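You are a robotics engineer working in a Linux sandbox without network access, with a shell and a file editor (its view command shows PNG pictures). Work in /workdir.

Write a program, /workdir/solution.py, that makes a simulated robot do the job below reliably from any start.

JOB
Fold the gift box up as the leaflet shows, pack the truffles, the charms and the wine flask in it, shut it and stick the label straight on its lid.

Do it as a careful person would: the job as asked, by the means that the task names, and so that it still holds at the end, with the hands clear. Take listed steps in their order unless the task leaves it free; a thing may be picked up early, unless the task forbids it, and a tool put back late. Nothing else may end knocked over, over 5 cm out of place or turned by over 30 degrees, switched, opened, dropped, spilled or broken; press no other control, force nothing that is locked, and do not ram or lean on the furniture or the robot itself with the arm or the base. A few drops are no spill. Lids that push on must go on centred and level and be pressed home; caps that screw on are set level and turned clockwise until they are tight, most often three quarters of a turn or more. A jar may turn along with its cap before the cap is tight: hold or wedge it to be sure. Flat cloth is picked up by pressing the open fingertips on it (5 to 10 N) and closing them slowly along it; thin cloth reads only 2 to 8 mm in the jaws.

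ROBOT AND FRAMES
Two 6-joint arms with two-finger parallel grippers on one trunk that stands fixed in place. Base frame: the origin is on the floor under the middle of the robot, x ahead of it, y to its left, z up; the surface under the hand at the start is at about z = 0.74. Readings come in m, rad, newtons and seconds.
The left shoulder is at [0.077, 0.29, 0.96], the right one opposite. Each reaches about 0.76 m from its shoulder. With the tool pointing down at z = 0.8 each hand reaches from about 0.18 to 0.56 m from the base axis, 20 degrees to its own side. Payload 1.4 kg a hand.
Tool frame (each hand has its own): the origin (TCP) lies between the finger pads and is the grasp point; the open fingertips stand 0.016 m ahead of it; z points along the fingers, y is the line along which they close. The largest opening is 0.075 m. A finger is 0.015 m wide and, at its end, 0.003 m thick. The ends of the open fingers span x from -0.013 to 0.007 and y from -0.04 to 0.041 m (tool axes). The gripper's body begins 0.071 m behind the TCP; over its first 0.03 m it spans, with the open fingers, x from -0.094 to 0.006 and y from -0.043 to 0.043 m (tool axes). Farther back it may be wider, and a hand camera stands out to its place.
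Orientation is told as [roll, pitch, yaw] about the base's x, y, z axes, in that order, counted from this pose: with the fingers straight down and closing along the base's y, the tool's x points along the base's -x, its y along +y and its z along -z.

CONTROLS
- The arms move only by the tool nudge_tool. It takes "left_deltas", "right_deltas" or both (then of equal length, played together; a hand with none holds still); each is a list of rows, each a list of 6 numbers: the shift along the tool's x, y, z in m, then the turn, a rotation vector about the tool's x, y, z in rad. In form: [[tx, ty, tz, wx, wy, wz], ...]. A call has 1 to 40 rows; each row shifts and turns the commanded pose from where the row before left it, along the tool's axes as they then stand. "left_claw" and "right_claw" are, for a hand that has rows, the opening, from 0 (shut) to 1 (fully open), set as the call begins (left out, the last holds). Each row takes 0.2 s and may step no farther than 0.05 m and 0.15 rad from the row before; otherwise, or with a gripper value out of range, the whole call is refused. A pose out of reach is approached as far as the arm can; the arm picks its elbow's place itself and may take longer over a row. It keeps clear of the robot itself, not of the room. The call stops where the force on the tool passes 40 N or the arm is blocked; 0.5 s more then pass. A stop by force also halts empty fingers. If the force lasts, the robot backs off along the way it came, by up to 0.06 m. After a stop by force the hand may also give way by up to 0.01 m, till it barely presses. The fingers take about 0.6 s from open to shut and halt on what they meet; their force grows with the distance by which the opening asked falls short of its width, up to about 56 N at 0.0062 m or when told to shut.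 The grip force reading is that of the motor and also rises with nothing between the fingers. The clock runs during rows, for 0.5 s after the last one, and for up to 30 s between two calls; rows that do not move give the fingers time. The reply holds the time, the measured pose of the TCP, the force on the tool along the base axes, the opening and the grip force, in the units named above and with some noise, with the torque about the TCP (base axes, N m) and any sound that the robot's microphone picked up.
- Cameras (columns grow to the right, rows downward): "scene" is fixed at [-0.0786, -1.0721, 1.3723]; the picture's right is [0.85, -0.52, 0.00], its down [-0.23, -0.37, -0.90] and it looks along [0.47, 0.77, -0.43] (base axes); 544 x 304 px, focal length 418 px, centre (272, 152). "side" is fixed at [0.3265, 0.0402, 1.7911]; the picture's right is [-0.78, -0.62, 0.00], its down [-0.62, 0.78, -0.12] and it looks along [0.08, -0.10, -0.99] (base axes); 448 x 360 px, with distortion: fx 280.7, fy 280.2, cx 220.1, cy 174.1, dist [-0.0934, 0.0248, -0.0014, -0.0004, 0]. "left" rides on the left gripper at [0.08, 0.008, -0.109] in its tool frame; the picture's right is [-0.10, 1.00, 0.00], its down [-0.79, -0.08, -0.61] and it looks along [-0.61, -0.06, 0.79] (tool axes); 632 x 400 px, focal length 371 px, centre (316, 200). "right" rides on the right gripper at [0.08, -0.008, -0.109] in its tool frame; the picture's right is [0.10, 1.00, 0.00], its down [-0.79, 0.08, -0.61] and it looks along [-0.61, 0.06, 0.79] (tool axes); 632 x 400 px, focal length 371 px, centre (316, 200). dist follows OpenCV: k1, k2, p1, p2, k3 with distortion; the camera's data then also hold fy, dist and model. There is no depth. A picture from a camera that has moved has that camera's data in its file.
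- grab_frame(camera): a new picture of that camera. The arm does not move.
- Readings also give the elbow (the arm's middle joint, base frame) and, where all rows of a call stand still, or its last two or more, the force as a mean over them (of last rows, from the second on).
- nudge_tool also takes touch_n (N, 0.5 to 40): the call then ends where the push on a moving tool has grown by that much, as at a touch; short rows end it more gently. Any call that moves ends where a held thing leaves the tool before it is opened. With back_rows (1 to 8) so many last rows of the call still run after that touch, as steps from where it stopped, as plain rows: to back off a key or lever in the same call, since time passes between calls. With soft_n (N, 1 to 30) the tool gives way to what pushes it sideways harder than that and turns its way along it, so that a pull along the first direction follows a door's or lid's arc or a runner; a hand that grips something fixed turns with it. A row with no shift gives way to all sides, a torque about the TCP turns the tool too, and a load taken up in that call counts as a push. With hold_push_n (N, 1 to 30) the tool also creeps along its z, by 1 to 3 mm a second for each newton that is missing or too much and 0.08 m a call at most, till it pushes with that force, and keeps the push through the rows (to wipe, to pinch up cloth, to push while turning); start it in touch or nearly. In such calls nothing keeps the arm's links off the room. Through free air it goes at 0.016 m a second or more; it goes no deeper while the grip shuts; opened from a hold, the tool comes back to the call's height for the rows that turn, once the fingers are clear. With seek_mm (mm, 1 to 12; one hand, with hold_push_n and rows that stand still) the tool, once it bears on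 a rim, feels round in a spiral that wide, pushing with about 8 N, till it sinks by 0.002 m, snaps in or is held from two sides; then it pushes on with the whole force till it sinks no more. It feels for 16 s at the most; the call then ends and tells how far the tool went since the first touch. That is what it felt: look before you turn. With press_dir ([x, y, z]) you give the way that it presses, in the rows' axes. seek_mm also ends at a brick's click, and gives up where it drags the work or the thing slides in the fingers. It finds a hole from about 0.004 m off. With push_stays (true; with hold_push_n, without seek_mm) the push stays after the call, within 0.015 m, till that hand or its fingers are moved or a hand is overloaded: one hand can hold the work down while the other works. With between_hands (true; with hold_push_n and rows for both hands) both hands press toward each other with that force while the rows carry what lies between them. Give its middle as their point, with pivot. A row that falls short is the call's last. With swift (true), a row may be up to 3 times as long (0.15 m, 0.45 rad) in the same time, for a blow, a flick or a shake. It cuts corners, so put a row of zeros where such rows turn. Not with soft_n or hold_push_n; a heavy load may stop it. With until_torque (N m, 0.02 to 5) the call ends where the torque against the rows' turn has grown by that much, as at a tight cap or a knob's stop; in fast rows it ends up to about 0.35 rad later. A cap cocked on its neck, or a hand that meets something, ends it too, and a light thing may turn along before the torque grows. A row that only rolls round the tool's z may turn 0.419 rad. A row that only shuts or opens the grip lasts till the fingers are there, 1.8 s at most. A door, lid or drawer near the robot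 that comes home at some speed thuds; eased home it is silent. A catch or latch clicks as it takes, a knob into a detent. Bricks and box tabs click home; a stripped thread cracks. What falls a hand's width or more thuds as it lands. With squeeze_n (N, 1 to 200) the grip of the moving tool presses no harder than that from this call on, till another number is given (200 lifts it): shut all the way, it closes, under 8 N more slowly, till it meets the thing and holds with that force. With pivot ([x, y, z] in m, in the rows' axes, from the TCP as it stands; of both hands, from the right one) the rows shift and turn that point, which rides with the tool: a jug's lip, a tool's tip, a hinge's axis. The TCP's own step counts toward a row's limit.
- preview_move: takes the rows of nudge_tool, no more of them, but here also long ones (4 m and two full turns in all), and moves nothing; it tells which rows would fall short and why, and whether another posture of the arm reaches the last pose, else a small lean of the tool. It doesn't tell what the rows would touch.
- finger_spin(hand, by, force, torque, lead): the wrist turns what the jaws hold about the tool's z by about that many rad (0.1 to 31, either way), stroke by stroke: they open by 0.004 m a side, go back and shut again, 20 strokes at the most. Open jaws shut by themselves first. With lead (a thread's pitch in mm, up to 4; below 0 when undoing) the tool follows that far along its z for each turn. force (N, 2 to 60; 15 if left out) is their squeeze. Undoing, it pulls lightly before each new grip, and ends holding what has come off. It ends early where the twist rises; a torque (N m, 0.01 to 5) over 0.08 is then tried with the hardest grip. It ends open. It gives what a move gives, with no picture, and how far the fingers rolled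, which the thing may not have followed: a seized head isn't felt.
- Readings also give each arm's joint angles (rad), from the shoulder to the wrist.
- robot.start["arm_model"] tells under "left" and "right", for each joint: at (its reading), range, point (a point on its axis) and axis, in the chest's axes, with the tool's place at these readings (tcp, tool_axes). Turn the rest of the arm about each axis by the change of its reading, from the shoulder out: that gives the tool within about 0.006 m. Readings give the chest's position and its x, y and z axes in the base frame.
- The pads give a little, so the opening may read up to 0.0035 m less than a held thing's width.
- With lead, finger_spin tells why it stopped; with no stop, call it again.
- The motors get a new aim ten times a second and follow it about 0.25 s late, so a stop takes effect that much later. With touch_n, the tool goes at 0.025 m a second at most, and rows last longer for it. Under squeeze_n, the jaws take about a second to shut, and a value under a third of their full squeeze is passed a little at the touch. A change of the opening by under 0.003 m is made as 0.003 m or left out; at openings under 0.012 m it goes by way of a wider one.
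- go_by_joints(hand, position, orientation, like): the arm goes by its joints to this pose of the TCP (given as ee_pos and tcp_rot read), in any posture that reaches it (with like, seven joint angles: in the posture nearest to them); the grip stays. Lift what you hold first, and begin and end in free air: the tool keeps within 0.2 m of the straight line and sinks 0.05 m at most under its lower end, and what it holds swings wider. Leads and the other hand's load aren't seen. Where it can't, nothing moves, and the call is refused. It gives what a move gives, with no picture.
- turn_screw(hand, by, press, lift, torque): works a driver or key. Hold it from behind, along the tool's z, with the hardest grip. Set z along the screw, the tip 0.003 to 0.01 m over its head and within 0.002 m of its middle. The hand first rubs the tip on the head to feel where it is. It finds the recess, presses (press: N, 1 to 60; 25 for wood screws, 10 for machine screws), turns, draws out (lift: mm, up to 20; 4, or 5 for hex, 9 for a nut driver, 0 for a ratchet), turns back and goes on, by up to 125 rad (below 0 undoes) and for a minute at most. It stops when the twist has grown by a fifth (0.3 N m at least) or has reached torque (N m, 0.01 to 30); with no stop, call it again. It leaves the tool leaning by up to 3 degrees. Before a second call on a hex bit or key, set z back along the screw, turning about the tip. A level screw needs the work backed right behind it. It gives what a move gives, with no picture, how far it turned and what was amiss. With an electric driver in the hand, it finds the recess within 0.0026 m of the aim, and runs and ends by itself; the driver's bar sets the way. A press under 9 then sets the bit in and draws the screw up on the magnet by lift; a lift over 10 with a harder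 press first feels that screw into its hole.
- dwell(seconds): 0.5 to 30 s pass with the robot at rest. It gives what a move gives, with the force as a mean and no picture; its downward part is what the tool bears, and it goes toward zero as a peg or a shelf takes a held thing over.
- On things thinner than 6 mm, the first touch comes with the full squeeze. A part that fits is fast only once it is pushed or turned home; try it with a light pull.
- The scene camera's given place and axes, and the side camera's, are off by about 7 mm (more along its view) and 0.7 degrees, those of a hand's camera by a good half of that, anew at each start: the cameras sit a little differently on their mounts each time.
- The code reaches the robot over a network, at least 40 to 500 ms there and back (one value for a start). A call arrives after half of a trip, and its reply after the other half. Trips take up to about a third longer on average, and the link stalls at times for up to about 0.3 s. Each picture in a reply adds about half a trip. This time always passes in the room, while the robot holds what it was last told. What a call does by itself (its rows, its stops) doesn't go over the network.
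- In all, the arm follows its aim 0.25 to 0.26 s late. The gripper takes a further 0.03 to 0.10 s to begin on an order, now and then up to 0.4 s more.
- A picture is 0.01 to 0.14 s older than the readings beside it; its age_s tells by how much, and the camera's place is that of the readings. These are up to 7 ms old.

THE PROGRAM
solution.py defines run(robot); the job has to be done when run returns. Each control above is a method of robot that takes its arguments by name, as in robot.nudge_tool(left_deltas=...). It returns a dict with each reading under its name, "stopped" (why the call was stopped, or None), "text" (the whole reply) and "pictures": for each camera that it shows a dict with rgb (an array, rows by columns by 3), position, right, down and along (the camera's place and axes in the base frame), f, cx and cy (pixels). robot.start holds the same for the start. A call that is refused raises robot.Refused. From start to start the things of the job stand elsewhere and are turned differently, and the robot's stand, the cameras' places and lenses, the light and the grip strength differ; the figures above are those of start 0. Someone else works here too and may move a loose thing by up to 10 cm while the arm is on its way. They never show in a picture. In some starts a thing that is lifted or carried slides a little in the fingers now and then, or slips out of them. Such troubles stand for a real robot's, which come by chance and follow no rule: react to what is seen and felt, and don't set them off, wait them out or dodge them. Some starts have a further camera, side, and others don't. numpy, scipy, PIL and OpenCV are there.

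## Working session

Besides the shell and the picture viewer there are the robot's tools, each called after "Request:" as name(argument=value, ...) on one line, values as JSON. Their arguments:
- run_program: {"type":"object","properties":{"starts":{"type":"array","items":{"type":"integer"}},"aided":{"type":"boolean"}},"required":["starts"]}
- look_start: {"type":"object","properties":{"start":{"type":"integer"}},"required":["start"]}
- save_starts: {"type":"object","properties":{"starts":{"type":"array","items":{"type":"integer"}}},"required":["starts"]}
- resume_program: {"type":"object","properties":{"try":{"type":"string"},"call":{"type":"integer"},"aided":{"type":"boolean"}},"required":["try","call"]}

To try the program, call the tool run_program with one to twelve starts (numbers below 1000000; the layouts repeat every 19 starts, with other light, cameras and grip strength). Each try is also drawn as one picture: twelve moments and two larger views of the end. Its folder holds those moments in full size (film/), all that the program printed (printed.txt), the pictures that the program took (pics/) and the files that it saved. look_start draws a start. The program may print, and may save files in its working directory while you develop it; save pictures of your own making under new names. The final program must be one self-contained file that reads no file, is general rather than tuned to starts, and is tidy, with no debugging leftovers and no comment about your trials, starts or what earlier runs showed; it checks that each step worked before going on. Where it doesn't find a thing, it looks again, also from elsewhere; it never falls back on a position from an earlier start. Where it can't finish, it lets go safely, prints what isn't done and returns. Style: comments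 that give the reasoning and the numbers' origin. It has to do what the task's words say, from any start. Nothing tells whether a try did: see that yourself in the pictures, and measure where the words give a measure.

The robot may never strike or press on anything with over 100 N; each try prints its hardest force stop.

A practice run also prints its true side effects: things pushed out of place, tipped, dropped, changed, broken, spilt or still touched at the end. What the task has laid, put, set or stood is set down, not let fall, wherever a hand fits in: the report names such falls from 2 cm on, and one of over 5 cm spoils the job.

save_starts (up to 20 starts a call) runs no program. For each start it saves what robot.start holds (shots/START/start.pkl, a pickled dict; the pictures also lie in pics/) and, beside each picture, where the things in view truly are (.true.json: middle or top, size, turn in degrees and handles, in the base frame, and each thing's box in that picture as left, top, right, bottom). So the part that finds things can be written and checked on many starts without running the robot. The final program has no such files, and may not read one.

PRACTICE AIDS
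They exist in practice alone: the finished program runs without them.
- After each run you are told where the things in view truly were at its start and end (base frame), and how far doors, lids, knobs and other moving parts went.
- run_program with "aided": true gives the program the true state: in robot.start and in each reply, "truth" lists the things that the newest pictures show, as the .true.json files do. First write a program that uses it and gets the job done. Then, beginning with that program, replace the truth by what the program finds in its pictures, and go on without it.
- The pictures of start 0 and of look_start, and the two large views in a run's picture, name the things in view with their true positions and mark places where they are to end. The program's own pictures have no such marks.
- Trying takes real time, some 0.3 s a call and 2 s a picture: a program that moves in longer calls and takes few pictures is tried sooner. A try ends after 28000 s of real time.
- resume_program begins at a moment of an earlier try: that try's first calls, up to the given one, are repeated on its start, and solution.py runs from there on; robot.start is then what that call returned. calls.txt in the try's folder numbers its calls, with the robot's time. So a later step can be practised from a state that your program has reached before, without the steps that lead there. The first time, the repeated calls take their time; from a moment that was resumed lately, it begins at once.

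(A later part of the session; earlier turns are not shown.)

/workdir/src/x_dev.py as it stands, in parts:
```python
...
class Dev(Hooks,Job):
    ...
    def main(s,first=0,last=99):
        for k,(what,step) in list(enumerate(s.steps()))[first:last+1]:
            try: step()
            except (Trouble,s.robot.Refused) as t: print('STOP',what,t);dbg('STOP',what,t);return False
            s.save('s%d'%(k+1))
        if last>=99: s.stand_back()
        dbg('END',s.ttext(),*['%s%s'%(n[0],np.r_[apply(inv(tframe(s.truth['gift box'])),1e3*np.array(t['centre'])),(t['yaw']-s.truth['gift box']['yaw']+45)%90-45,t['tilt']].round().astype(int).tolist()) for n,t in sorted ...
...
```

View /workdir/runs/165_start316/film.png

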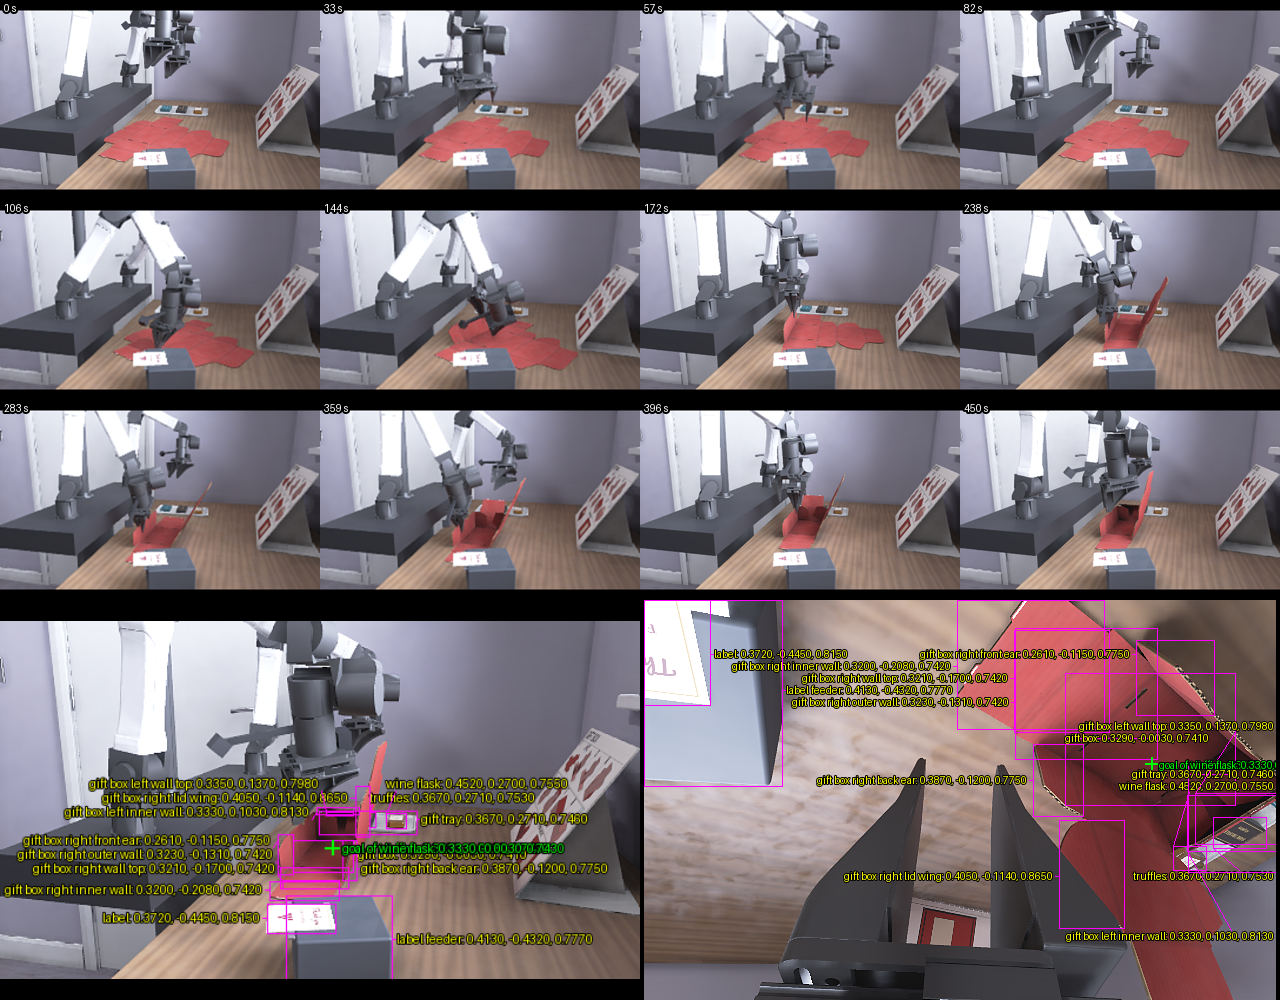

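```bash
cd /workdir && cat src/d_worker.py; sed -n 75,135p src/e_fold.py; cat dev/j1.py; cat tools/mk.sh; cat src/x_dev.py | head -120
```

```text
# ---------------------------------------------------------------- eye and hand together

BASE = np.eye(4)
SETTLE = 8          # rows at rest: after a quick move the hand arrives a second after its readings
WALL_BEYOND_TRAY = 185      # the table ends 150 mm or more left of the tray's middle, short of a wall
# Places to look from, and the hand's yaw there. FAR takes in a whole side flap, and FACING
# shows a wing of the upright lid against the table.
NEAR, FAR, FACING = (-30, 150, 145, -90), (-40, 205, 165, -90), (-35, 150, 185, 0)


class Worker(Rig):
    """Keeps track of where things are, and moves the hands in the box's frame."""

    def __init__(self, robot):
        super().__init__(robot)
        self.box = Thing(PANELS, red_card, CARD, solid=False)
        self.tray = Thing.block((270, 150), grey, (0, 12))
        self.feeder = Thing.block((120, 118), grey, (0, 75))
        self.scene = camera_pose(robot.start["pictures"]["scene"])
        self.screens = []               # hulls that hide parts of the box from the cameras
        self.room = [0.0, 1e3]          # x between which the table is free
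        self.holds = {}                 # side: (the box frame that it keeps to, its waypoint)
        self.retries = 0                # how often the present step has failed
        for arm in self.arm.values():
            arm.mount = inv(arm.read) @ camera_pose(robot.start["pictures"][arm.name])

    # ------------------------------------------------------------ moving

    def frame(self, side):
        """A hand that holds the box must not follow each new estimate, or it would drag it."""
        return self.holds[side][0] if side in self.holds else self.box.frame

    def go(self, side, ways, opening=None, frame=None, **options):
        self.both({side: ways}, None if opening is None else {side: opening}, frame, **options)

    def both(self, paths, opening=None, frame=None, **options):
        paths = {s: [way.within(self.frame(s) if frame is None else frame) for way in path]
                 for s, path in paths.items()}
        why = self.play(paths, opening, **options)
        if why:
            raise Trouble(why)

    def wait(self, seconds):
        self.call("dwell", seconds=seconds)

    def park(self, *sides):
        """Out of the other arm's way, over the tray or the feeder."""
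        self.both({s: [Way(attitude(-25 * s, 0, 10 * s), (310, 320 * s, TABLE_Z + 170))]
                   for s in sides}, frame=BASE)

    def pinches(self, side):
        """Whether there is card between the shut jaws: one layer reads 2 mm, a rolled wall 9."""
        return 1 < self.arm[side].width < 14

    def withdraw(self, side):
        """Draws a hand back along its fingers and up, from wherever it has got to."""
        arm = self.arm[side]
        arm.rebase(arm.told)
        if self.pinches(side):
            self.play({side: [arm.way.but(rest=3)]}, {side: 28})
        self.holds.pop(side, None)
        if arm.way.p[2] < TABLE_Z + 160:
            way = arm.way.but(back=70, step=15)
            self.play({side: [way, way.but((0, 30 * side, max(0, TABLE_Z + 130 - way.p[2])))]})

    def leaning(self, side, ways, frame):
        """The first of the waypoints in reach, with the wrist leant toward the shoulder if need be."""
        for lean, way in itertools.product((0, 5, 10, 15, 20, 27, 35), ways):
            toward = apply(inv(frame), self.arm[side].chain.points[0]) - way.p
            axis = np.cross((0, 0, 1), toward) / np.linalg.norm(toward[:2])
            leant = way.but(R=expm(np.radians(lean) * axis) @ way.R)
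            if self.arm[side].reaches([leant], frame):
                return leant
        raise Trouble("a place is out of the %s arm's reach" % NAME[side])

    def touch(self, side, R, xy, height=0.0, point=TIP, force=10.0):
        """Presses on something of known height, and corrects the arm's height by it."""
        arm = self.arm[side]
        for _ in range(5):
            self.go(side, [Way(R, (*xy, height + 4), point, step=12),
                           Way(R, (*xy, height), point, (0, 0, -force), step=4, rest=2)])
            T = arm.true()
            low = apply(T, lowest(T[:3, :3], arm.width))[2] - TABLE_Z
            push = max(arm.felt[2], 0)
            arm.shift[2] += height - low - FLEX * push + (push < 4)
            if push >= 4:
                return
        raise Trouble("the fingers don't find the table")

    def bear(self, side, way):
        """Presses down hard, and eases off if it comes out harder still: at 40 N the arm is stopped."""
        arm = self.arm[side]
        for _ in range(3):
            self.go(side, [way.but(rest=2)])
            excess = arm.felt[2] + way.force[2]
            if excess < 3:
                return
            arm.shift[2] -= (excess - 1) / 2        # upright, the arm gives 1 mm to some 2 N

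    # ------------------------------------------------------------ looking

    def view(self, side, picture=None, doubt=None, screened=True):
        """A picture from a hand's camera, or with side None from the scene camera."""
        name = NAME.get(side, "scene")
        picture = picture or self.robot.grab_frame(camera=name)["pictures"][name]
        if side is None:
            view = View(picture, self.scene, self.box.frame[:3, 3], doubt or (1.5, 0.2))
            view.hide([SHELF], 3)
        else:
            arm = self.arm[side]
            T = pose(None, -arm.shift) @ arm.true()
            view = View(picture, T @ arm.mount, apply(T, TIP), doubt or (4.0, 0.7))
            view.hide([apply(T, hull) for hull in hand_hulls(arm.width)[:-2]], 6)
        others = [hull for s in NAME if s != side for hull in robot_hulls(self.arm[s])]
        view.hide(others + self.screens * screened, 2 if side is None else 8)
        return view

    def settle(self, side, way, frame, opening=None):
        """Goes to a waypoint in free air, and comes to rest there for a picture."""
        self.go(side, [way.but(rest=SETTLE)], opening, frame)
        arm = self.arm[side]
        if np.linalg.norm(arm.read[:3, 3] - arm.told[:3, 3]) > 4:       # it has lost count
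            arm.rebase(arm.read)

    def aim(self, side, R, target, distance, opening=OPENING):
        """Puts a point of the base frame into the upper half of a hand's picture, above the fingers."""
        point = apply(self.arm[side].mount, (0, -0.24 * distance, distance))
        ways = [Way(turn_z(turn) @ R, target, point) for turn in (0, 20, -20)]
        T = self.leaning(side, ways, BASE).pose()
        self.settle(side, Way(T[:3, :3], apply(T, TIP)), BASE, opening)

    def glance(self, side, screened=True):
        """A view that is trusted, so that what it shows is placed relative to the hand."""
        view, shift = self.view(side, doubt=(2.0, 0.2), screened=screened), self.arm[side].shift
        view.T, view.pivot = pose(None, shift) @ view.T, view.pivot + shift
        return view

    def adopt(self, side, view):
        """Takes over what a fit has found of the error in a hand's place."""
        arm = self.arm[side]
        arm.correct(view.pivot - apply(arm.true(), TIP))

    def look(self, side, creases=None, spot=NEAR):
        """Finds the box anew with a hand's camera, from that hand's side, and the scene camera.

        `creases` = {name: how far its angle may be off}. Gives the two views.
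        """
        for k in range(3):
            X, Y, Z, first = spot
            lean = max(0, 14 - (Y - 150) / 4)       # near the box the other arm needs room
            Y, Z = Y + 15 * k, Z + 30 * k           # each new look is from farther off
            ways = [Way(attitude(yaw * side, 0, lean * side), (X + ahead, side * Y, Z))
                    for yaw in np.linspace(first, -45, 4)[:3] for ahead in (0, 25, 50, 80)]
            self.settle(side, self.leaning(side, ways, self.box.frame), self.box.frame, OPENING)
            views, before = [self.view(side), self.view(None)], copy.copy(self.box)
            if self.match(views, creases or {}, k):
                self.adopt(side, views[0])
                return views
            self.box = before
        raise Trouble("the box isn't seen")

    def has_moved(self, views):
        """Whether the views show the box elsewhere than it stood."""
        seen, reaches = copy.copy(self.box), (8, 6, 4, 3, 3)
        if seen.fit(views, (8, 3), reaches=reaches) < 0.6:      # it is far off, or the light is dim
            seen.search(views, 120, 18)
            seen.fit(views, (15, 4), reaches=reaches)
        return np.linalg.norm((seen.frame - self.box.frame)[:3, 3]) > 12

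    def match(self, views, creases, lost):
        """Fits the box to the views: first coarsely by area, then finely by its edges."""
        if lost:
            self.box.search(views, 40 if self.holds else 120, 18)
        for crease, doubt in creases.items():
            if doubt >= 8:
                self.box.measure(views, crease, np.arange(-4 * doubt, 4 * doubt + 1, 4))
        # The scene camera's view may be dim and half hidden; a very good fit in the hand's will do.
        return self.box.fit(views, (8, 3), creases) > 0.7 or self.box.on_edge(views[:1]) > 0.83

    # ------------------------------------------------------------ finding the way about

    def calibrate(self):
        """Finds the blank, and from several views of it the errors of joints and cameras."""
        pictures = self.robot.start["pictures"]
        self.box.frame = planar(370, -40, 0)    # the middle of what both hands can reach
        views = [self.view(s, pictures[NAME[s]], (12, 4)) for s in NAME]
        self.box.search(views + [self.view(None, pictures["scene"])], 190, 54, 12)
        self.park(LEFT, RIGHT)
        for k in range(3):
            scene = self.view(None, doubt=(10, 0.8))
            self.box.search([scene], 110, 30)
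            self.box.fit([scene], (30, 10), reaches=(8, 6, 4, 3, 3))
            guess, sights = self.box.frame, []
            placed = [self.sight_blank(s, guess, sights) for s in NAME]
            enough = all(sum(sight[0] == s for sight in sights) >= 3 for s in NAME)
            # Failing the fingertips, a camera's given place has to do.
            if enough and (all(placed) or k == 2) and self.solve_errors(guess, sights) < 4:
                break
        else:
            raise Trouble("the views of the blank don't agree")
        scene = self.view(None, doubt=(12, 0.8))
        self.box.fit([scene], (0.5, 0.2), reaches=(10, 8, 6, 4, 3, 3))
        self.scene = scene.T

    def sight_blank(self, s, guess, sights):
        """Adds views from one hand: its readings and its camera's pose over the blank.

        Gives whether they also showed where the camera sits on the hand.
        """
        arm, views = self.arm[s], []
        target = (np.clip(guess[0, 3], 330, 400), guess[1, 3] + 40 * s, TABLE_Z)
        for yaw, lean_x, lean_y, distance in ((-45, -15, 0, 320), (0, 0, 25, 300), (-45, 0, 40, 300),
                                              (-90, 0, 25, 270), (-90, -5, 0, 250)):
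            self.aim(s, attitude(s * yaw, lean_x, s * lean_y), target, distance)
            view, blank = self.view(s, doubt=(30, 10)), copy.copy(self.box)
            views.append(view)
            for span in (70, 40, 40):
                blank.search([view], span, 12)
                if blank.fit([view], (0.01, 0.01), reaches=(45, 35, 25, 16, 10, 6, 4, 3, 3)) > 0.8:
                    # Beside the picture's own doubt, sag and play give 1.5 mm and 0.4 degrees.
                    doubt = blank.covariance[3:, 3:] + np.diag([1.5] * 3 + [0.4] * 3) ** 2
                    sights.append((s, arm.q, arm.read, inv(blank.frame) @ view.T,
                                   np.linalg.inv(np.linalg.cholesky(doubt))))
                    self.solve_errors(guess, sights)
                    break
        place = camera_place(views, arm.mount, arm.width)
        if place is not None:
            arm.mount[:3, 3] = place
        self.park(s)
        return place is not None

    def solve_errors(self, guess, sights):
        """Sets the arms' errors and the blank's pose that explain the views best.

        Gives the worst miss, in standard deviations.
        """

        def misses(x):
            self.box.frame = pose(None, (*x[:2], 0)) @ guess @ pose(turn_z(x[2]))
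            for arm, errors in zip(self.arm.values(), x[3:].reshape(2, 9)):
                arm.set_errors(errors[:6], errors[6:])
            rows = []
            for s, q, read, camera, weight in sights:
                T = self.arm[s].calibrated(q, read)
                seen = self.box.frame @ camera @ inv(self.arm[s].mount)
                turn = np.degrees(logm(T[:3, :3] @ seen[:3, :3].T))
                rows.append(weight @ np.r_[apply(T, TIP) - apply(seen, TIP), turn])
            return np.concatenate(rows)

        # The scene camera places the blank within 15 mm. The three joints of a wrist are off by
        # some degrees and the others hardly, yet at the start the tool is within a few mm.
        prior = np.array([15, 15, 1] + [0.5, 0.6, 0.5, 3, 2.5, 5, 3, 5, 2] * 2)
        x = least_squares(lambda x: np.r_[misses(x), x / prior], np.zeros(len(prior))).x
        worst = np.abs(misses(x)).max()
        for arm in self.arm.values():
            arm.rebase(arm.told)
        return worst

    def find_beside(self, s, thing, R):
        """Finds the tray or the feeder, which stand some 100 mm off the blank's sides."""
        for x, beside in ((420, 350), (380, 430), (460, 280)):
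            thing.frame = planar(x, self.box.frame[1, 3] + beside * s, 0)
            for span in (140, 40):
                self.aim(s, R, apply(thing.frame, (0, 0, thing.heights[1])), 380)
                thing.frame = planar(*thing.frame[:2, 3], 0)
                views = [self.view(s), self.view(None)]
                thing.search(views, span, 42)
                seen = copy.copy(thing)
                if seen.fit(views[:1], (15, 8)) > 0.6:
                    thing.frame = seen.frame
                    return self.park(s)
        raise Trouble("the tray or the label feeder isn't found")

    def survey(self):
        """Finds what the folding has to keep clear of."""
        self.find_beside(LEFT, self.tray, attitude(-90, 0, -15))       # leaning away from the wall
        self.find_beside(RIGHT, self.feeder, attitude(0))
        self.screens = self.feeder.hulls()
        # The table reaches at least as near as the things on it. The leaflet stands at its back.
        x = np.vstack(self.box.hulls())[:, 0]
        self.room = [min(x.min(), np.vstack(self.tray.hulls() + self.screens)[:, 0].min()),
                     max(x.max() + 20, 665)]

    # ------------------------------------------------------------ choosing where to work

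    def rehearse(self, work):
        """Plays `work` on a stand-in that only takes notes, in the box's frame.

        Gives each hand's waypoints, and points that the hands will sweep.
        """
        ways, widths, swept = {s: [] for s in NAME}, {s: 40 for s in NAME}, []

        def note(paths, opening=None, frame=None, **_):
            stand_in.clicks += 1
            widths.update(opening or {})
            for s, path in paths.items() if frame is None else ():
                swept.extend(apply(way.pose(), hand_points(widths[s])) for way in path)
                for way in path:
                    if not ways[s] or way.but(step=25).rows_from(ways[s][-1]) > 1:
                        ways[s].append(way)

        stand_in = copy.copy(self)
        stand_in.box, stand_in.holds, stand_in.both = copy.copy(self.box), dict(self.holds), note
        stand_in.wait = stand_in.touch = stand_in.bear = stand_in.look = lambda *_, **__: []
        stand_in.pinches = lambda _: True
        work(stand_in)
        return ways, np.vstack(swept)

    def find_place(self, preferred, work):
        """The box frame nearest to `preferred` = (x, y, yaw) in which `work` can be done."""
        ways, swept = self.rehearse(work)
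        outermost = swept[cv2.convexHull(swept[:, :2].astype(np.float32), returnPoints=False)[:, 0]]
        swept = np.unique(4 * np.round(swept[swept[:, 2] < 90] / 4), axis=0)
        card = self.box.rim_points()
        # The goods stand 25 mm high on the tray, and the label overhangs the feeder by 23.
        blocks = [(self.tray.frame, corners((-135, 135), (-75, 75), (-99, 12))),
                  (self.tray.frame, corners((-112, 112), (-55, 55), (-99, 25))),
                  (self.feeder.frame, corners((-83, 60), (-60, 60), (-99, 76)))]

        def cost(place):
            frame = planar(*place)
            short = [self.arm[s].shortfall(ways[s], frame, 6, 40) for s in NAME]
            short += [8 - clearance(apply(inv(T) @ frame, np.vstack([swept, card])), block)
                      for T, block in blocks]
            short += [min(self.room[0], 270) - apply(frame, self.box.outline["floor"])[:, 0].min(),
                      apply(frame, card)[:, 0].max() - self.room[1],
                      apply(frame, outermost)[:, 1].max() - self.tray.frame[1, 3] - WALL_BEYOND_TRAY]
            return 10 * np.maximum(short, 0).sum() + np.linalg.norm((place - preferred) * (1, 0.4, 2.5))

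        start = np.array([preferred[0] + 15, self.box.frame[1, 3], preferred[2]])
        simplex = start + np.vstack([(0, 0, 0), np.diag([25, 40, 8])])
        return planar(*minimize(cost, start, method="Nelder-Mead", options={
            "initial_simplex": simplex, "xatol": 2, "fatol": 4, "maxfev": 90}).x)

        self.attempt("taking hold of the box", side, grip)
        self.holds[side] = self.box.frame, way
        self.hold(side, push)

    def hold(self, side, push):
        """Presses the held box on the table, where friction keeps it in place."""
        self.go(side, [self.holds[side][1].but(force=(0, 0, -push), rest=1)])

    def take_front(self, side, way, push):
        self.take(side, way, [way.but((-5, 15 * side, 35), 65, step=40), way.but(back=50)], 28, push)

    def take_wall(self, side, push, above=0):
        way = wall_grip(side).but((0, 0, above))
        self.take(side, way, [way.but(back=85, step=40, rest=2)], 34, push)

    def let_go(self, side):
        way = self.holds[side][1]
        self.hold(side, 0)
        back = (95 - way.p[2]) / -way.R[2, 2] if way.p[2] < 95 else 90
        self.go(side, [way.but(rest=2), way.but(back=back)], 27)
        del self.holds[side]

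    def carry(self, side, preferred, work, push):
        """Slides the held box to a place that suits `work`, near `preferred` = (x, y, yaw)."""
        place, (frame, way) = self.find_place(preferred, work), self.holds[side]
        beside = (0, -150 * side, 0)
        if np.linalg.norm(apply(place, beside) - apply(self.box.frame, beside)) > 30:
            self.park(-side)
        for ahead in (0, 10, 20):       # the shelf may bar the hand sooner than was thought
            self.box.frame, last = pose(None, (ahead, 0, 0)) @ place, self.box.frame
            frame = self.box.frame @ inv(last) @ frame
            self.holds[side] = frame, way
            with contextlib.suppress(Trouble):
                return self.go(side, [way.but((0, 0, 2)), way.but(force=(0, 0, -push), rest=2)])
        raise Trouble("the box can't be moved to where it is needed")

    # ------------------------------------------------------------ the front and back walls

    def make_room(self, s):
        """Pushes the blank away from the robot, if the shelf bars hand s from its front edge.

        Gives whether it had to.
        """

        def barred(frame, spare):
            # The hand's hulls are 16 mm too generous on this side.
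            way = Way(attitude(-90 * s, -17), (-134, 48 * s, 0), (0, -20 * s, 16))
            return self.arm[s].shortfall([way], frame, 0, 40) > 16 - spare

        start, yaw = self.box.frame, yaw_of(self.box.frame)
        if not barred(start, 3):
            return False
        # Askew, the blank is shorter from front to back.
        for turned, spare in itertools.product(yaw - s * np.arange(0, 30, 3), (15, 8)):
            goals = [planar(start[0, 3] + dx, start[1, 3], turned) for dx in range(0, 160, 4)]
            goal = next((goal for goal in goals if not barred(goal, spare)), start)
            if apply(goal, self.box.outline["tuck"])[:, 0].max() < self.room[1]:
                break
        # A fingertip in each of two opposite corners between ear and flap steers it fully.


def run(robot):
    g=robot.g=Dev(robot);g.watch=();g.main()
#!/bin/sh
# mk.sh experiment.py  -> solution.py
cd /workdir; cat src/[a-w]_*.py src/x_dev.py "$@" > solution.py; python3 -m py_compile solution.py

import pickle,sys,io,time
np.set_printoptions(precision=1,floatmode='fixed',suppress=True,linewidth=170)
LOG=open('dbg.txt','w')
def dbg(*a): print(*a,file=LOG,flush=True)
SHORT={'front wall':('F','front'),'back wall':('B','back'),'lid':('L','lid'),'tuck flap':('T','tuck')}
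for s_ in NAME:
    for n_,k_,p_ in(('front ear','fe','front ear'),('back ear','be','back ear'),('outer wall','o','outer'),('wall top','t','top'),('inner wall','i','inner'),('lid wing','w','wing')): SHORT[NAME[s_]+' '+n_]=(NAME[s_][0]+k_,(p_,s_))
CODE={v[1]:v[0] for v in SHORT.values()}
def xyy(T): return np.array([T[0,3],T[1,3],yaw_of(T)])
def tframe(t,z=TABLE_Z): return planar(t['centre'][0]*1e3,t['centre'][1]*1e3,(t['yaw']+270)%360-180,z)
class _P(pickle.Pickler):
    def persistent_id(s,o):
        if (isinstance(o,type) or type(o).__name__=='function') and globals().get(getattr(o,'__name__',None)) is o: return o.__name__
def dump(o,f): _P(open(f,'wb')).dump(o)
def undump(f,G=None):
    class U(pickle.Unpickler):
        def persistent_load(s,n): return (G or globals())[n]
    return U(open(f,'rb')).load()
def jpg(p): return dict(p,rgb=cv2.imencode('.png',np.asarray(p['rgb']))[1])
Arm.stand=np.zeros(3);Worker.retries=0
class Hooks:
    base=0;nview=0;keep=True
    def init_dev(s): s.truth={};s.note(s.robot.start)
    def note(s,r):
        for t in r.get('truth') or []: s.truth[t['name']]=dict(t,seen=r.get('time_s'))
        s.now=r.get('time_s') or getattr(s,'now',0)
    def tang(s): return {SHORT[n[9:]][1]:t['now'] for n,t in s.truth.items() if n[9:] in SHORT}
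    def ttext(s):
        old={SHORT[n[9:]][1] for n,t in s.truth.items() if n[9:] in SHORT and (t['seen'] or 0)<s.now-.01};o=['%s%s%.0f'%(CODE[k],'=~'[k in old],v) for k,v in s.tang().items() if abs(v)>1.9];t=s.truth.get('gift box')
        if 'back' in old and t:
            for h in NAME:
                e=s.truth.get('gift box %s back ear'%NAME[h])
                if e and ('back ear',h) not in old:
                    p=apply(inv(tframe(t)),1e3*np.array(e['centre']));B=np.arange(30,100,.5);o.append('b=%.0f'%B[np.abs(56.5+36.2*cosd(B)-25.4*sind(e['now'])*sind(B)-p[0]).argmin()]);break
        return ' '.join(sorted(o))+(' box(%.0f %.0f y%.0f t%.0f)'%(*xyy(tframe(t)),t['tilt']) if t else '')
    def call(s,tool,**k):
        r=super().call(tool,**k);s.reply=r;s.note(r)
        ex=[l for l in r['text'].split('\n') if l and not l.startswith(('left_','right_','chest','time_s','left joints','right joints','stops so far'))]
        for h,A in s.arm.items():
            if tool!='grab_frame' and np.linalg.norm(A.felt)>30 and getattr(s,'stage','')!='lock_wall': dbg('   FF c%d'%(s.base+s.robot._n-1),getattr(s,'stage',''),'LR'[h<0],A.felt.round().astype(int))
        if ex and tool!='grab_frame': dbg('   !!',' '.join(ex).replace('out of reach, approached as far as the arm can','')[:200])
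        return r
    def view(s,side,picture=None,doubt=None,screened=True):
        name=NAME.get(side,'scene')
        if not picture: r=s.robot.grab_frame(camera=name);s.note(r);picture=r['pictures'][name]
        if s.keep: s.nview+=1;dump(dict(side=side,pic=jpg(picture),state=s.state(),tag=getattr(s,'stage','')),'view%03d.pkl'%s.nview)
        return super().view(side,picture,doubt,screened)
    def state(s): return {k:v for k,v in s.__dict__.items() if k not in('robot','reply','watch','split','snap')}
    def save(s,name):
        dump(s.state(),name+'.pkl');dbg('SAVED',name,'call',s.base+s.robot._n-1,'t=%.0f'%s.now)

def sh(a):
    return ' '.join('LR'[x<0] if x in(1,-1) and isinstance(x,int) else x if isinstance(x,str) else CODE.get(x,'') if isinstance(x,tuple) and isinstance(x[0],str) else '' for x in a if not isinstance(x,(dict,np.ndarray,Way,Thing,list)) and not callable(x))
def traced(name):
    def f(s,*a,**k):
        if 'both' in s.__dict__: return getattr(super(Dev,s),name)(*a,**k)
        old=getattr(s,'stage','');s.stage=name;c=s.base+s.robot._n-1
        if s.keep: dump(s.state(),'c%d.pkl'%c)
        try: r=getattr(super(Dev,s),name)(*a,**k)
        except Trouble as t: dbg('%.0f c%d'%(s.now,c),name,sh(a),'TROUBLE',t,'|',s.ttext());raise
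        finally: s.stage=old
        if name not in s.quiet: dbg('%.0f c%d'%(s.now,c),name,sh(a),'|',s.ttext())
        return r
    return f
class Dev(Hooks,Job):
    quiet=()
    def __init__(s,robot,state=None,base=0):
        if state:
            s.__dict__.update(undump('/workdir/runs/'+state+'.pkl'));s.robot=robot;s.base=base;s.note(robot.start)
        else: Job.__init__(s,robot);s.init_dev()
    def err(s,thing,name,mod=360,turn=0):
        t=s.truth.get(name)
        if not t: return ''
        e=xyy(thing.frame)-xyy(tframe(t));e[2]=(e[2]+turn+mod/2)%mod-mod/2;return '%s e(%.1f %.1f y%.1f)'%(name[-5:],*e)
    def aerr(s):
        T=s.tang();return ' '.join('%s%+.0f'%(CODE[k],s.box.angles.get(k,0)-v) for k,v in T.items() if abs(s.box.angles.get(k,0)-v)>2.5)
    def look(s,side,*a,**k):
        r=super().look(side,*a,**k);dbg('    look','LR'[side<0],'v%d q%.2f'%(s.nview-1,getattr(s,'q_',0)),s.err(s.box,'gift box')[5:],s.aerr(),'sh',s.arm[side].shift);return r
    watch=()
    split=();snap=False
    def play(s,paths,*a,**k):
        if s.stage in s.split and len(paths)==1 and len(next(iter(paths.values())))>1:
            (h,W),=paths.items()
            for w in W:
                r=s.play({h:[w]},*a,**k)
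                if r: break
            return r
        r=super().play(paths,*a,**k)
        if s.stage in s.watch:
            o=[]
            for h in paths:
                A=s.arm[h];F=inv(s.frame(h));o.append('%s %s>%s F%s w%.0f'%('LR'[h<0],apply(F,A.way.p).round().astype(int),apply(F@A.true(),A.way.point).round().astype(int),A.felt.round().astype(int),A.width))
            if s.snap: s.view(next(iter(paths)));o.append('v%d'%s.nview)
            dbg('      c%d'%(s.base+s.robot._n-1),*o,'|',s.ttext())
        return r
    stage=''
    def settle(s,side,way,frame,opening=None):
        a=s.arm[side];s.go(side,[way.but(rest=SETTLE)],opening,frame);d=np.linalg.norm(a.read[:3,3]-a.told[:3,3])
        if d>2.5: dbg('    settle off %.1f'%d)
        if d>4: a.rebase(a.read)
    def match(s,views,*a):
        r=super().match(views,*a);s.q_=np.concatenate([s.box.edges(v,3)[4] for v in views]).mean() if hasattr(views[0],'T') else 1
        if not r: dbg('    nomatch v%d %.2f'%(s.nview-1,s.q_))
        return r
    def calibrate(s):
        super().calibrate();dbg('%.0f cal'%s.now,s.err(s.box,'gift box'),*[np.r_[np.degrees(a.offsets[3:]),a.stand] for a in s.arm.values()],'w%.1f'%s.worst)
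    def bear(s,side,way):
        z=s.arm[side].shift[2];super().bear(side,way);dbg('    bear',s.arm[side].felt,'dz %.1f'%(s.arm[side].shift[2]-z))
    def solve_errors(s,*a): s.worst=super().solve_errors(*a);return s.worst
    def survey(s):
        super().survey();dbg('%.0f survey'%s.now,s.err(s.tray,'gift tray',180),s.err(s.feeder,'label feeder',90))
    def find_item(s,item,lean):
        r=super().find_item(item,lean);n=[k for k,v in s.goods.items() if v is item][0];dbg('    item v%d'%s.nview,s.err(item,n,180,90*(n=='wine flask')),*[xyy(tframe(s.truth[k])).round() for k in s.goods if k in s.truth]);return r
    def straddle(s,item,frame,grip):
        go=s.go;A=s.arm[1]
        def g2(*a,**k):
            go(*a,**k);T=inv(frame)@A.true();dbg('      strad low',apply(T,lowest(T[:3,:3],A.width)),'F',frame[:3,:3].T@A.felt,'M',frame[:3,:3].T@A.moment,'lean %.0f'%np.degrees(np.arcsin(grip.R[2,1])))
        s.go=g2
        try: return super().straddle(item,frame,grip)
```

```bash
cd /workdir && cat src/g_run.py; grep -n "def take_lid" -A28 src/e_fold.py; sed -n 120,200p src/x_dev.py | cut -c1-260; cat tools/t.sh; grep -n "def play" -A75 src/b_arm.py
```

```text
def run(robot):
    job = Job(robot)
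    steps = job.steps()
    for k, (_, step) in enumerate(steps):
        try:
            step()
        except Exception as trouble:        # whatever it is, the hands have to let go safely
            print("Stopped (%s). Not done: %s." % (trouble, ", ".join(what for what, _ in steps[k:])))
            break
    job.stand_back()
314:    def take_lid(self):
315-        """The right hand changes over to the lid, and so holds the back wall upright.
316-
317-        If that leant back, its ear's corner would keep the side wall from closing.
318-        """
319-        self.take_front(LEFT, front_grip(LEFT, 28, 54, 46, -2), 8)     # high, over the folded ear
320-        self.let_go(RIGHT)
321-        self.look(RIGHT, LOOSE)
322-        leaning = lid_grip(self.box.angles["back"] + self.box.angles["lid"] / 2)
323-        approach = [leaning.but((-60, 0, 0), 95, step=40), leaning.but(back=90, step=30), leaning]
324-        self.take(RIGHT, lid_grip(86), approach, 70, 9)
325-        self.let_go(LEFT)
326-        self.box.angles.update(back=86, lid=2, front=88)
327-        self.look(LEFT, {"back": 4, "lid": 4, "front": 3, ("outer", LEFT): 4})
328-        frame, way = self.holds[RIGHT]
329-        # The grip is 165 mm above the hinge, so some 2.5 mm make a degree.
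330-        self.holds[RIGHT] = frame, way.but((2.5 * np.clip(self.box.angles["back"] - 86, -5, 5), 0, 0))
331-        self.hold(RIGHT, 10)
332-
333-    # ------------------------------------------------------------ the ears
334-
335-    def fold_back_ear(self, s, top):
336-        """Pushes the ear round from behind."""
337-        ear, rest = ("back ear", s), self.box.angles["back"]
338-        lever = 38 - 4 * self.retries       # the finger may have slipped off its end
339-
340-        def at(wall, angle, yaw, lean_x, lean_y, push=0.0, gap=4):
341-            angles = {"back": wall if s == LEFT else min(wall, rest + 4), ear: angle}
342-            p, normal = on_panel(ear, angles, 83, (90 + lever) * s, gap)
        try: return super().straddle(item,frame,grip)
        finally: del s.go
    def lg(s,*a): dbg('    ',*a,'v%d'%s.nview,np.round(getattr(s,'sc',0),2).tolist())
    def has_moved(s,views):
        b=copy.copy(s.box);q=b.fit([copy.copy(v) for v in views],(8,3),reaches=(8,6,4,3,3));r=super().has_moved(views)
        if r or q<.85: dbg('    moved',r,'v%d %.2f'%(s.nview,q),(xyy(b.frame)-xyy(s.box.frame)).round())
        return r
    def label_on_lid(s):
        r=super().label_on_lid();t=s.truth.get('label');dbg('    onlid v%d'%s.nview,xyy(r),'true',xyy(inv(tframe(s.truth['gift box']))@tframe(t)) if t else '');return r
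    def lies_in_box(s,*a):
        r=super().lies_in_box(*a);s.lg('inbox',r);return r
    def aim_label(s,R):
        r=super().aim_label(R);s.lg('aimed',xyy(inv(s.box.frame@LABEL_PLACE)@r));return r
    def find_label(s):
        super().find_label();dbg('    label v%d'%s.nview,s.err(s.label,'label',180),'sh',s.arm[-1].shift)
    def main(s,first=0,last=99):
        for k,(what,step) in list(enumerate(s.steps()))[first:last+1]:
            try: step()
            except (Trouble,s.robot.Refused) as t: print('STOP',what,t);dbg('STOP',what,t);return False
            s.save('s%d'%(k+1))
        if last>=99: s.stand_back()
        dbg('END',s.ttext(),*['%s%s'%(n[0],np.r_[apply(inv(tframe(s.truth['gift box'])),1e3*np.array(t['centre'])),(t['yaw']-s.truth['gift box']['yaw']+45)%90-45,t['tilt']].round().astype(int).tolist()) for n,t in sorted(s.truth.items()) if n in('truffles','ch
for n_ in 'make_room lift_front flip fold_back_ear fold_front_ear raise_flap pinch_wall overfold_front set_front take_lid roll_wall lock_wall seat_wall carry retrieve put_back pack_item fold_wing fold_tuck close_lid peel_label lay_label press_label'.split(): s
#!/bin/sh
# troubles of a batch: tools/t.sh 116
for d in /workdir/runs/$1_*; do echo "== $(basename $d) $(grep -a '^END' $d/dbg.txt | sed 's/.* \(L[=~][0-9]*\) \(T[=~][0-9]*\).*box([^)]*)/\1 \2/' | tr -d ,)"; grep -a "TROUBLE\|!!\|STOP\|nomatch\|moved True\|inbox False\|FF" $d/dbg.txt | grep -av "!! heard: click, click$\|!! heard: click$" | sed 's/(the readings are.*//; s/the force on the tool passed its limit at//; s/|.*box(/| box(/; s/; the commanded.*//' | cut -c1-${2:-150}; done
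194:    def play(self, paths, opening=None, **options):
195-        """Moves through paths = {side: [Way, ...]}, given in the base frame.
196-
197-        Two paths run in step, waypoint by waypoint. `opening` = {side: mm} is set first.
198-        Gives why the move ended early, or None.
199-        """
200-        poses = {s: [] for s in paths}
201-        for k in range(max(map(len, paths.values()))):
202-            ways = {s: path[min(k, len(path) - 1)] for s, path in paths.items()}
203-            n = max(way.rows_from(self.arm[s].way) for s, way in ways.items())
204-            rest = max(path[k].rest for path in paths.values() if k < len(path))
205-            for s, way in ways.items():
206-                arm = self.arm[s]
207-                poses[s] += [arm.command(way.blend(arm.way, (i + 1) / n)) for i in range(n)]
208-                poses[s] += [poses[s][-1]] * rest
209-                arm.way = way
210-        for s, width in (opening or {}).items():
211-            options[NAME[s] + "_claw"] = float(np.clip(width / OPENING, 0, 1))
212-        return self._send(poses, options)
213-
214-    def _send(self, poses, options):
215-        """Sends the poses in calls of at most 40 rows, and takes up a call that has ended early."""
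216-        restarts, why, fell_short = 0, None, {}
217-        while any(poses.values()) and restarts < 10:
218-            poses = self._split({s: [self.arm[s].told] + p for s, p in poses.items()})
219-            rows = {s: self._rows([self.arm[s].told] + p[:40]) for s, p in poses.items()}
220-            reply = self.call("nudge_tool", **{NAME[s] + "_deltas": rows[s] for s in rows}, **options)
221-            why, text = reply["stopped"], reply["text"]
222-            fell_short = dict(re.findall(r"(left|right) hand out of reach[^:]*: row (\d+)", text))
223-            sent = min([40, *map(int, fell_short.values())])
224-            for s, p in poses.items():
225-                arm = self.arm[s]
226-                last, arm.told = [arm.told, *p[:sent]][-2:]
227-                if why:
228-                    arm.told = arm.read
229-                elif arm.name in fell_short:
230-                    arm.told = arm.fell_short(last, arm.told, text)
231-            if why:
232-                sent, restarts = self._rows_done(text, rows), restarts + 3
233-                if sent is None:
234-                    break
235-            elif fell_short:
236-                restarts += 1
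237-                if sent < len(p):       # the arm may get past that row farther on
238-                    sent = min(sent + restarts, len(p) - 1)
239-            poses = {s: p[sent:] for s, p in poses.items()}
240-        if not (why or any(self.arm[s].astray() for s in poses if NAME[s] in fell_short)):
241-            return None
242-        for s in poses:
243-            self.arm[s].rebase(self.arm[s].told)
244-        return why or "a pose is out of reach"
245-
246-    def _rows_done(self, text, rows):
247-        """How many rows ran before a stop, if it was a harmless one.
248-
249-        Card that gives in the jaws is reported as lost, and the jolt of shutting jaws as a push
250-        on a hand that stands still. The steps check their own grips.
251-        """
252-        stop = re.search(r"stopped in row (\d+) \((left|right)", text)
253-        if not stop:
254-            return None
255-        s = LEFT if stop[2] == "left" else RIGHT
256-        if s not in rows:       # the stop has taken the push off the holding hand
257-            aim, self.arm[s].told = self.arm[s].told, self.arm[s].read
258-            self._send({s: [aim]}, {})
259-        elif "held thing left" not in text and np.abs(rows[s])[:, :3].sum() > 0.002:
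260-            return None
261-        return int(stop[1]) - 1
262-
263-    @staticmethod
264-    def _split(poses):
265-        """The poses after the first, with more put in where a step passes 50 mm or 0.15 rad."""
266-        out = {s: [] for s in poses}
267-        for k in range(1, len(next(iter(poses.values())))):
268-            steps = {s: inv(p[k - 1]) @ p[k] for s, p in poses.items()}
269-            n = max(1 + int(max(np.linalg.norm(d[:3, 3]) / 49,
```

```bash
cd /workdir && grep -n "def steps" -A40 src/*.py | cut -c1-150; sed -n 150,185p runs/165_start315/calls.txt | tr '\n' ';'; cat > dev/q1.py <<'E'


def run(robot):
    g=robot.g=Dev(robot);g.watch=('roll_wall','pinch_wall','lock_wall');g.main(0,4)
E
tools/mk.sh dev/q1.py
```

```text
src/f_pack.py:548:    def steps(self):
src/f_pack.py-549-        return [("finding the things", self.prepare),
src/f_pack.py-550-                ("raising the front and back walls", self.raise_walls),
src/f_pack.py-551-                ("folding the ears in", self.fold_left_ears),
src/f_pack.py-552-                ("folding the left side wall", self.fold_left_side),
src/f_pack.py-553-                ("folding the right side wall", self.fold_right_side),
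src/f_pack.py-554-                ("packing the goods", self.pack),
src/f_pack.py-555-                ("shutting the box", self.shut),
src/f_pack.py-556-                ("sticking the label on", self.stick_label)]
src/f_pack.py-557-
src/f_pack.py-558-    def stand_back(self):
src/f_pack.py-559-        """Lets go of the box where it stands, and takes both hands away."""
src/f_pack.py-560-        for s in NAME:
src/f_pack.py-561-            try:
src/f_pack.py-562-                self.withdraw(s)
src/f_pack.py-563-                self.park(s)
src/f_pack.py-564-            except (Trouble, self.robot.Refused):
src/f_pack.py-565-                print("The %s hand could not be taken away." % NAME[s])
150 334.6 s nudge_tool;151 336.9 s nudge_tool;152 339.7 s nudge_tool;153 339.8 s grab_frame;154 340.0 s grab_frame;155 341.2 s nudge_tool;156 346.9 s nudge_tool;157 351.0 s nudge_tool;158 352.2 s nudge_tool;159 355.1 s nudge_tool;160 356.3 s nudge_tool;161 357.9 s nudge_tool;162 358.9 s nudge_tool;163 360.3 s nudge_tool;164 361.4 s nudge_tool;165 363.4 s nudge_tool;166 365.2 s nudge_tool;167 367.1 s nudge_tool;168 369.5 s nudge_tool;169 371.2 s nudge_tool;170 372.6 s nudge_tool;171 374.7 s nudge_tool;172 376.3 s nudge_tool;173 377.5 s nudge_tool;174 380.2 s nudge_tool;175 394.6 s nudge_tool;176 396.6 s nudge_tool;177 400.9 s nudge_tool;178 401.0 s grab_frame;179 401.2 s grab_frame;180 407.3 s nudge_tool;181 413.0 s nudge_tool;182 416.6 s dwell;183 420.4 s nudge_tool;184 426.9 s nudge_tool;185 427.1 s grab_frame;
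```

```bash
cd /workdir && sed -i 's/g.main(0,4)/g.main(0,3)/' dev/q1.py && tools/mk.sh dev/q1.py
```

```text
(no output)
```

Request:
run_program(starts=[316,315], aided=true)

```text
start 316: the program ran to its end; ended at 449 s after 185 calls; force stops 0; side effects: gift box left side is still touched; gift box left inner is still touched; picture: runs/166_start316/film.png
truly, at the start (base frame, m): gift box middle [0.28, -0.095, 0.741], turned -105.0 degrees; truffles middle [0.367, 0.269, 0.753], turned -90.0 degrees; gift box inside top [0.284, -0.096, 0.743], turned -105.0 degrees; charms middle [0.282, 0.27, 0.753], turned -90.0 degrees; wine flask middle [0.452, 0.269, 0.755], turned 0.0 degrees; label middle [0.372, -0.445, 0.815], turned -73.0 degrees; gift box left inner wall middle [0.332, 0.105, 0.741], turned to 0.0 degrees (shut 90.0, open 0.0); gift box left wall top middle [0.323, 0.068, 0.741], turned to 0.0 degrees (shut 90.0, open 0.0); gift box left outer wall middle [0.313, 0.03, 0.741], turned to -0.0 degrees (shut 90.0, open 0.0); gift box left front ear middle [0.222, 0.04, 0.741], turned to -0.0 degrees (shut 90.0, open 0.0); gift box left back ear middle [0.397, -0.006, 0.741], turned to 0.0 degrees (shut 90.0, open 0.0); gift tray middle [0.367, 0.269, 0.746], turned -90.0 degrees; gift box back wall middle [0.369, -0.118, 0.741], turned to -0.0 degrees (shut 90.0, open 0.0); gift box right outer wall middle [0.247, -0.219, 0.741], turned to -0.0 degrees (shut 90.0, open 0.0); gift box right back ear middle [0.338, -0.229, 0.741], turned to 0.0 degrees (shut 90.0, open 0.0); gift box right wall top middle [0.237, -0.257, 0.741], turned to 0.0 degrees (shut 90.0, open 0.0)
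truly, at the end (base frame, m): gift box middle [0.338, -0.001, 0.742], turned -89.0 degrees; truffles middle [0.367, 0.274, 0.753], turned -91.0 degrees; gift box inside top [0.342, -0.001, 0.744], turned -89.0 degrees; charms middle [0.282, 0.275, 0.753], turned -91.0 degrees; wine flask middle [0.452, 0.272, 0.755], turned -1.0 degrees; label middle [0.372, -0.445, 0.815], turned -73.0 degrees; gift box left front ear middle [0.305, 0.089, 0.778], turned to 89.5 degrees (shut 90.0, open 0.0); gift box left outer wall middle [0.337, 0.093, 0.778], turned to 90.0 degrees (shut 90.0, open 0.0); gift box left inner wall middle [0.337, 0.086, 0.779], turned to 98.1 degrees (shut 90.0, open 0.0); gift box left wall top middle [0.338, 0.089, 0.814], turned to 82.3 degrees (shut 90.0, open 0.0); gift box left back ear middle [0.37, 0.09, 0.777], turned to 89.5 degrees (shut 90.0, open 0.0); gift box front wall middle [0.281, -0.001, 0.778], turned to 87.8 degrees (shut 90.0, open 0.0); gift box right lid wing middle [0.403, -0.108, 0.867], turned to -0.5 degrees (shut 90.0, open 0.0); gift box back wall middle [0.397, 0.0, 0.777], turned to 87.2 degrees (shut 90.0, open 0.0); gift box left lid wing middle [0.4, 0.109, 0.867], turned to 0.4 degrees (shut 90.0, open 0.0); gift box tuck flap middle [0.405, 0.001, 0.954], turned to -1.0 degrees (shut 90.0, open 0.0)
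truly, parts that move: gift box left inner wall turns from 90 (shut) to 0 (open) degrees: 0 at the start, -0.4 to 109.6 on the way, 98.1 at the end; gift box left wall top turns from 90 (shut) to 0 (open) degrees: 0 at the start, -0.6 to 97.5 on the way, 82.3 at the end; gift box left outer wall turns from 90 (shut) to 0 (open) degrees: -0 at the start, -0.8 to 90.3 on the way, 90 at the end; gift box left front ear turns from 90 (shut) to 0 (open) degrees: -0 at the start, -23.8 to 146.2 on the way, 89.5 at the end; gift box left back ear turns from 90 (shut) to 0 (open) degrees: 0 at the start, 0 to 129.7 on the way, 89.5 at the end; gift box back wall turns from 90 (shut) to 0 (open) degrees: -0 at the start, -0.1 to 138.9 on the way, 87.2 at the end; gift box right outer wall turns from 90 (shut) to 0 (open) degrees: -0 at the start, -4.1 to 2.4 on the way, 0.4 at the end; gift box right back ear turns from 90 (shut) to 0 (open) degrees: 0 at the start, -0.6 to 0.6 on the way, 0.5 at the end

start 315: the program ran to its end; ended at 384 s after 176 calls; force stops 0; side effects: gift box left side is still touched; gift box left inner is still touched; picture: runs/166_start315/film.png
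truly, at the start (base frame, m): gift box middle [0.414, -0.034, 0.741], turned -122.0 degrees; truffles middle [0.423, 0.36, 0.753], turned -98.0 degrees; gift box inside top [0.418, -0.036, 0.743], turned -122.0 degrees; charms middle [0.339, 0.372, 0.753], turned -98.0 degrees; wine flask middle [0.507, 0.347, 0.755], turned -8.0 degrees; label middle [0.447, -0.316, 0.815], turned -121.0 degrees; gift box right front ear middle [0.277, -0.085, 0.741], turned to -0.0 degrees (shut 90.0, open 0.0); gift box right outer wall middle [0.347, -0.144, 0.741], turned to -0.0 degrees (shut 90.0, open 0.0); gift box front wall middle [0.336, 0.014, 0.741], turned to 0.0 degrees (shut 90.0, open 0.0); gift box right wall top middle [0.327, -0.177, 0.741], turned to 0.0 degrees (shut 90.0, open 0.0); gift box right inner wall middle [0.307, -0.21, 0.741], turned to 0.0 degrees (shut 90.0, open 0.0); gift box right back ear middle [0.431, -0.18, 0.741], turned to 0.0 degrees (shut 90.0, open 0.0); gift box back wall middle [0.493, -0.083, 0.741], turned to -0.0 degrees (shut 90.0, open 0.0); gift box left front ear middle [0.397, 0.111, 0.741], turned to -0.0 degrees (shut 90.0, open 0.0); gift box left outer wall middle [0.482, 0.076, 0.741], turned to -0.0 degrees (shut 90.0, open 0.0); gift tray middle [0.423, 0.36, 0.746], turned -98.0 degrees
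truly, at the end (base frame, m): gift box middle [0.332, 0.0, 0.743], turned -91.0 degrees; truffles middle [0.423, 0.36, 0.753], turned -98.0 degrees; gift box inside top [0.336, 0.0, 0.744], turned -91.0 degrees; charms middle [0.339, 0.372, 0.753], turned -98.0 degrees; wine flask middle [0.507, 0.347, 0.755], turned -8.0 degrees; label middle [0.447, -0.316, 0.815], turned -121.0 degrees; gift box left front ear middle [0.301, 0.091, 0.778], turned to 89.5 degrees (shut 90.0, open 0.0); gift box left outer wall middle [0.334, 0.094, 0.778], turned to 89.7 degrees (shut 90.0, open 0.0); gift box left inner wall middle [0.334, 0.087, 0.78], turned to 98.7 degrees (shut 90.0, open 0.0); gift box left wall top middle [0.335, 0.09, 0.814], turned to 81.7 degrees (shut 90.0, open 0.0); gift box left back ear middle [0.367, 0.09, 0.777], turned to 89.5 degrees (shut 90.0, open 0.0); gift box front wall middle [0.275, 0.001, 0.779], turned to 87.6 degrees (shut 90.0, open 0.0); gift box right lid wing middle [0.394, -0.109, 0.867], turned to -0.4 degrees (shut 90.0, open 0.0); gift box back wall middle [0.391, -0.001, 0.777], turned to 87.3 degrees (shut 90.0, open 0.0); gift box left lid wing middle [0.397, 0.108, 0.867], turned to 0.2 degrees (shut 90.0, open 0.0); gift box tuck flap middle [0.4, 0.0, 0.954], turned to -0.1 degrees (shut 90.0, open 0.0)
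truly, parts that move: gift box right front ear turns from 90 (shut) to 0 (open) degrees: -0 at the start, -41.9 to 0.1 on the way, -15.2 at the end; gift box right outer wall turns from 90 (shut) to 0 (open) degrees: -0 at the start, -4.1 to 2.2 on the way, 0.5 at the end; gift box front wall turns from 90 (shut) to 0 (open) degrees: 0 at the start, -46.6 to 150.5 on the way, 87.6 at the end; gift box right wall top turns from 90 (shut) to 0 (open) degrees: 0 at the start, -0.2 to 0.7 on the way, 0.6 at the end; gift box right inner wall turns from 90 (shut) to 0 (open) degrees: 0 at the start, -0.2 to 0.5 on the way, 0.5 at the end; gift box right back ear turns from 90 (shut) to 0 (open) degrees: 0 at the start, -1.4 to 0.2 on the way, 0.1 at the end; gift box back wall turns from 90 (shut) to 0 (open) degrees: -0 at the start, -0 to 139.4 on the way, 87.3 at the end; gift box left front ear turns from 90 (shut) to 0 (open) degrees: -0 at the start, -38.2 to 145.7 on the way, 89.5 at the end
```

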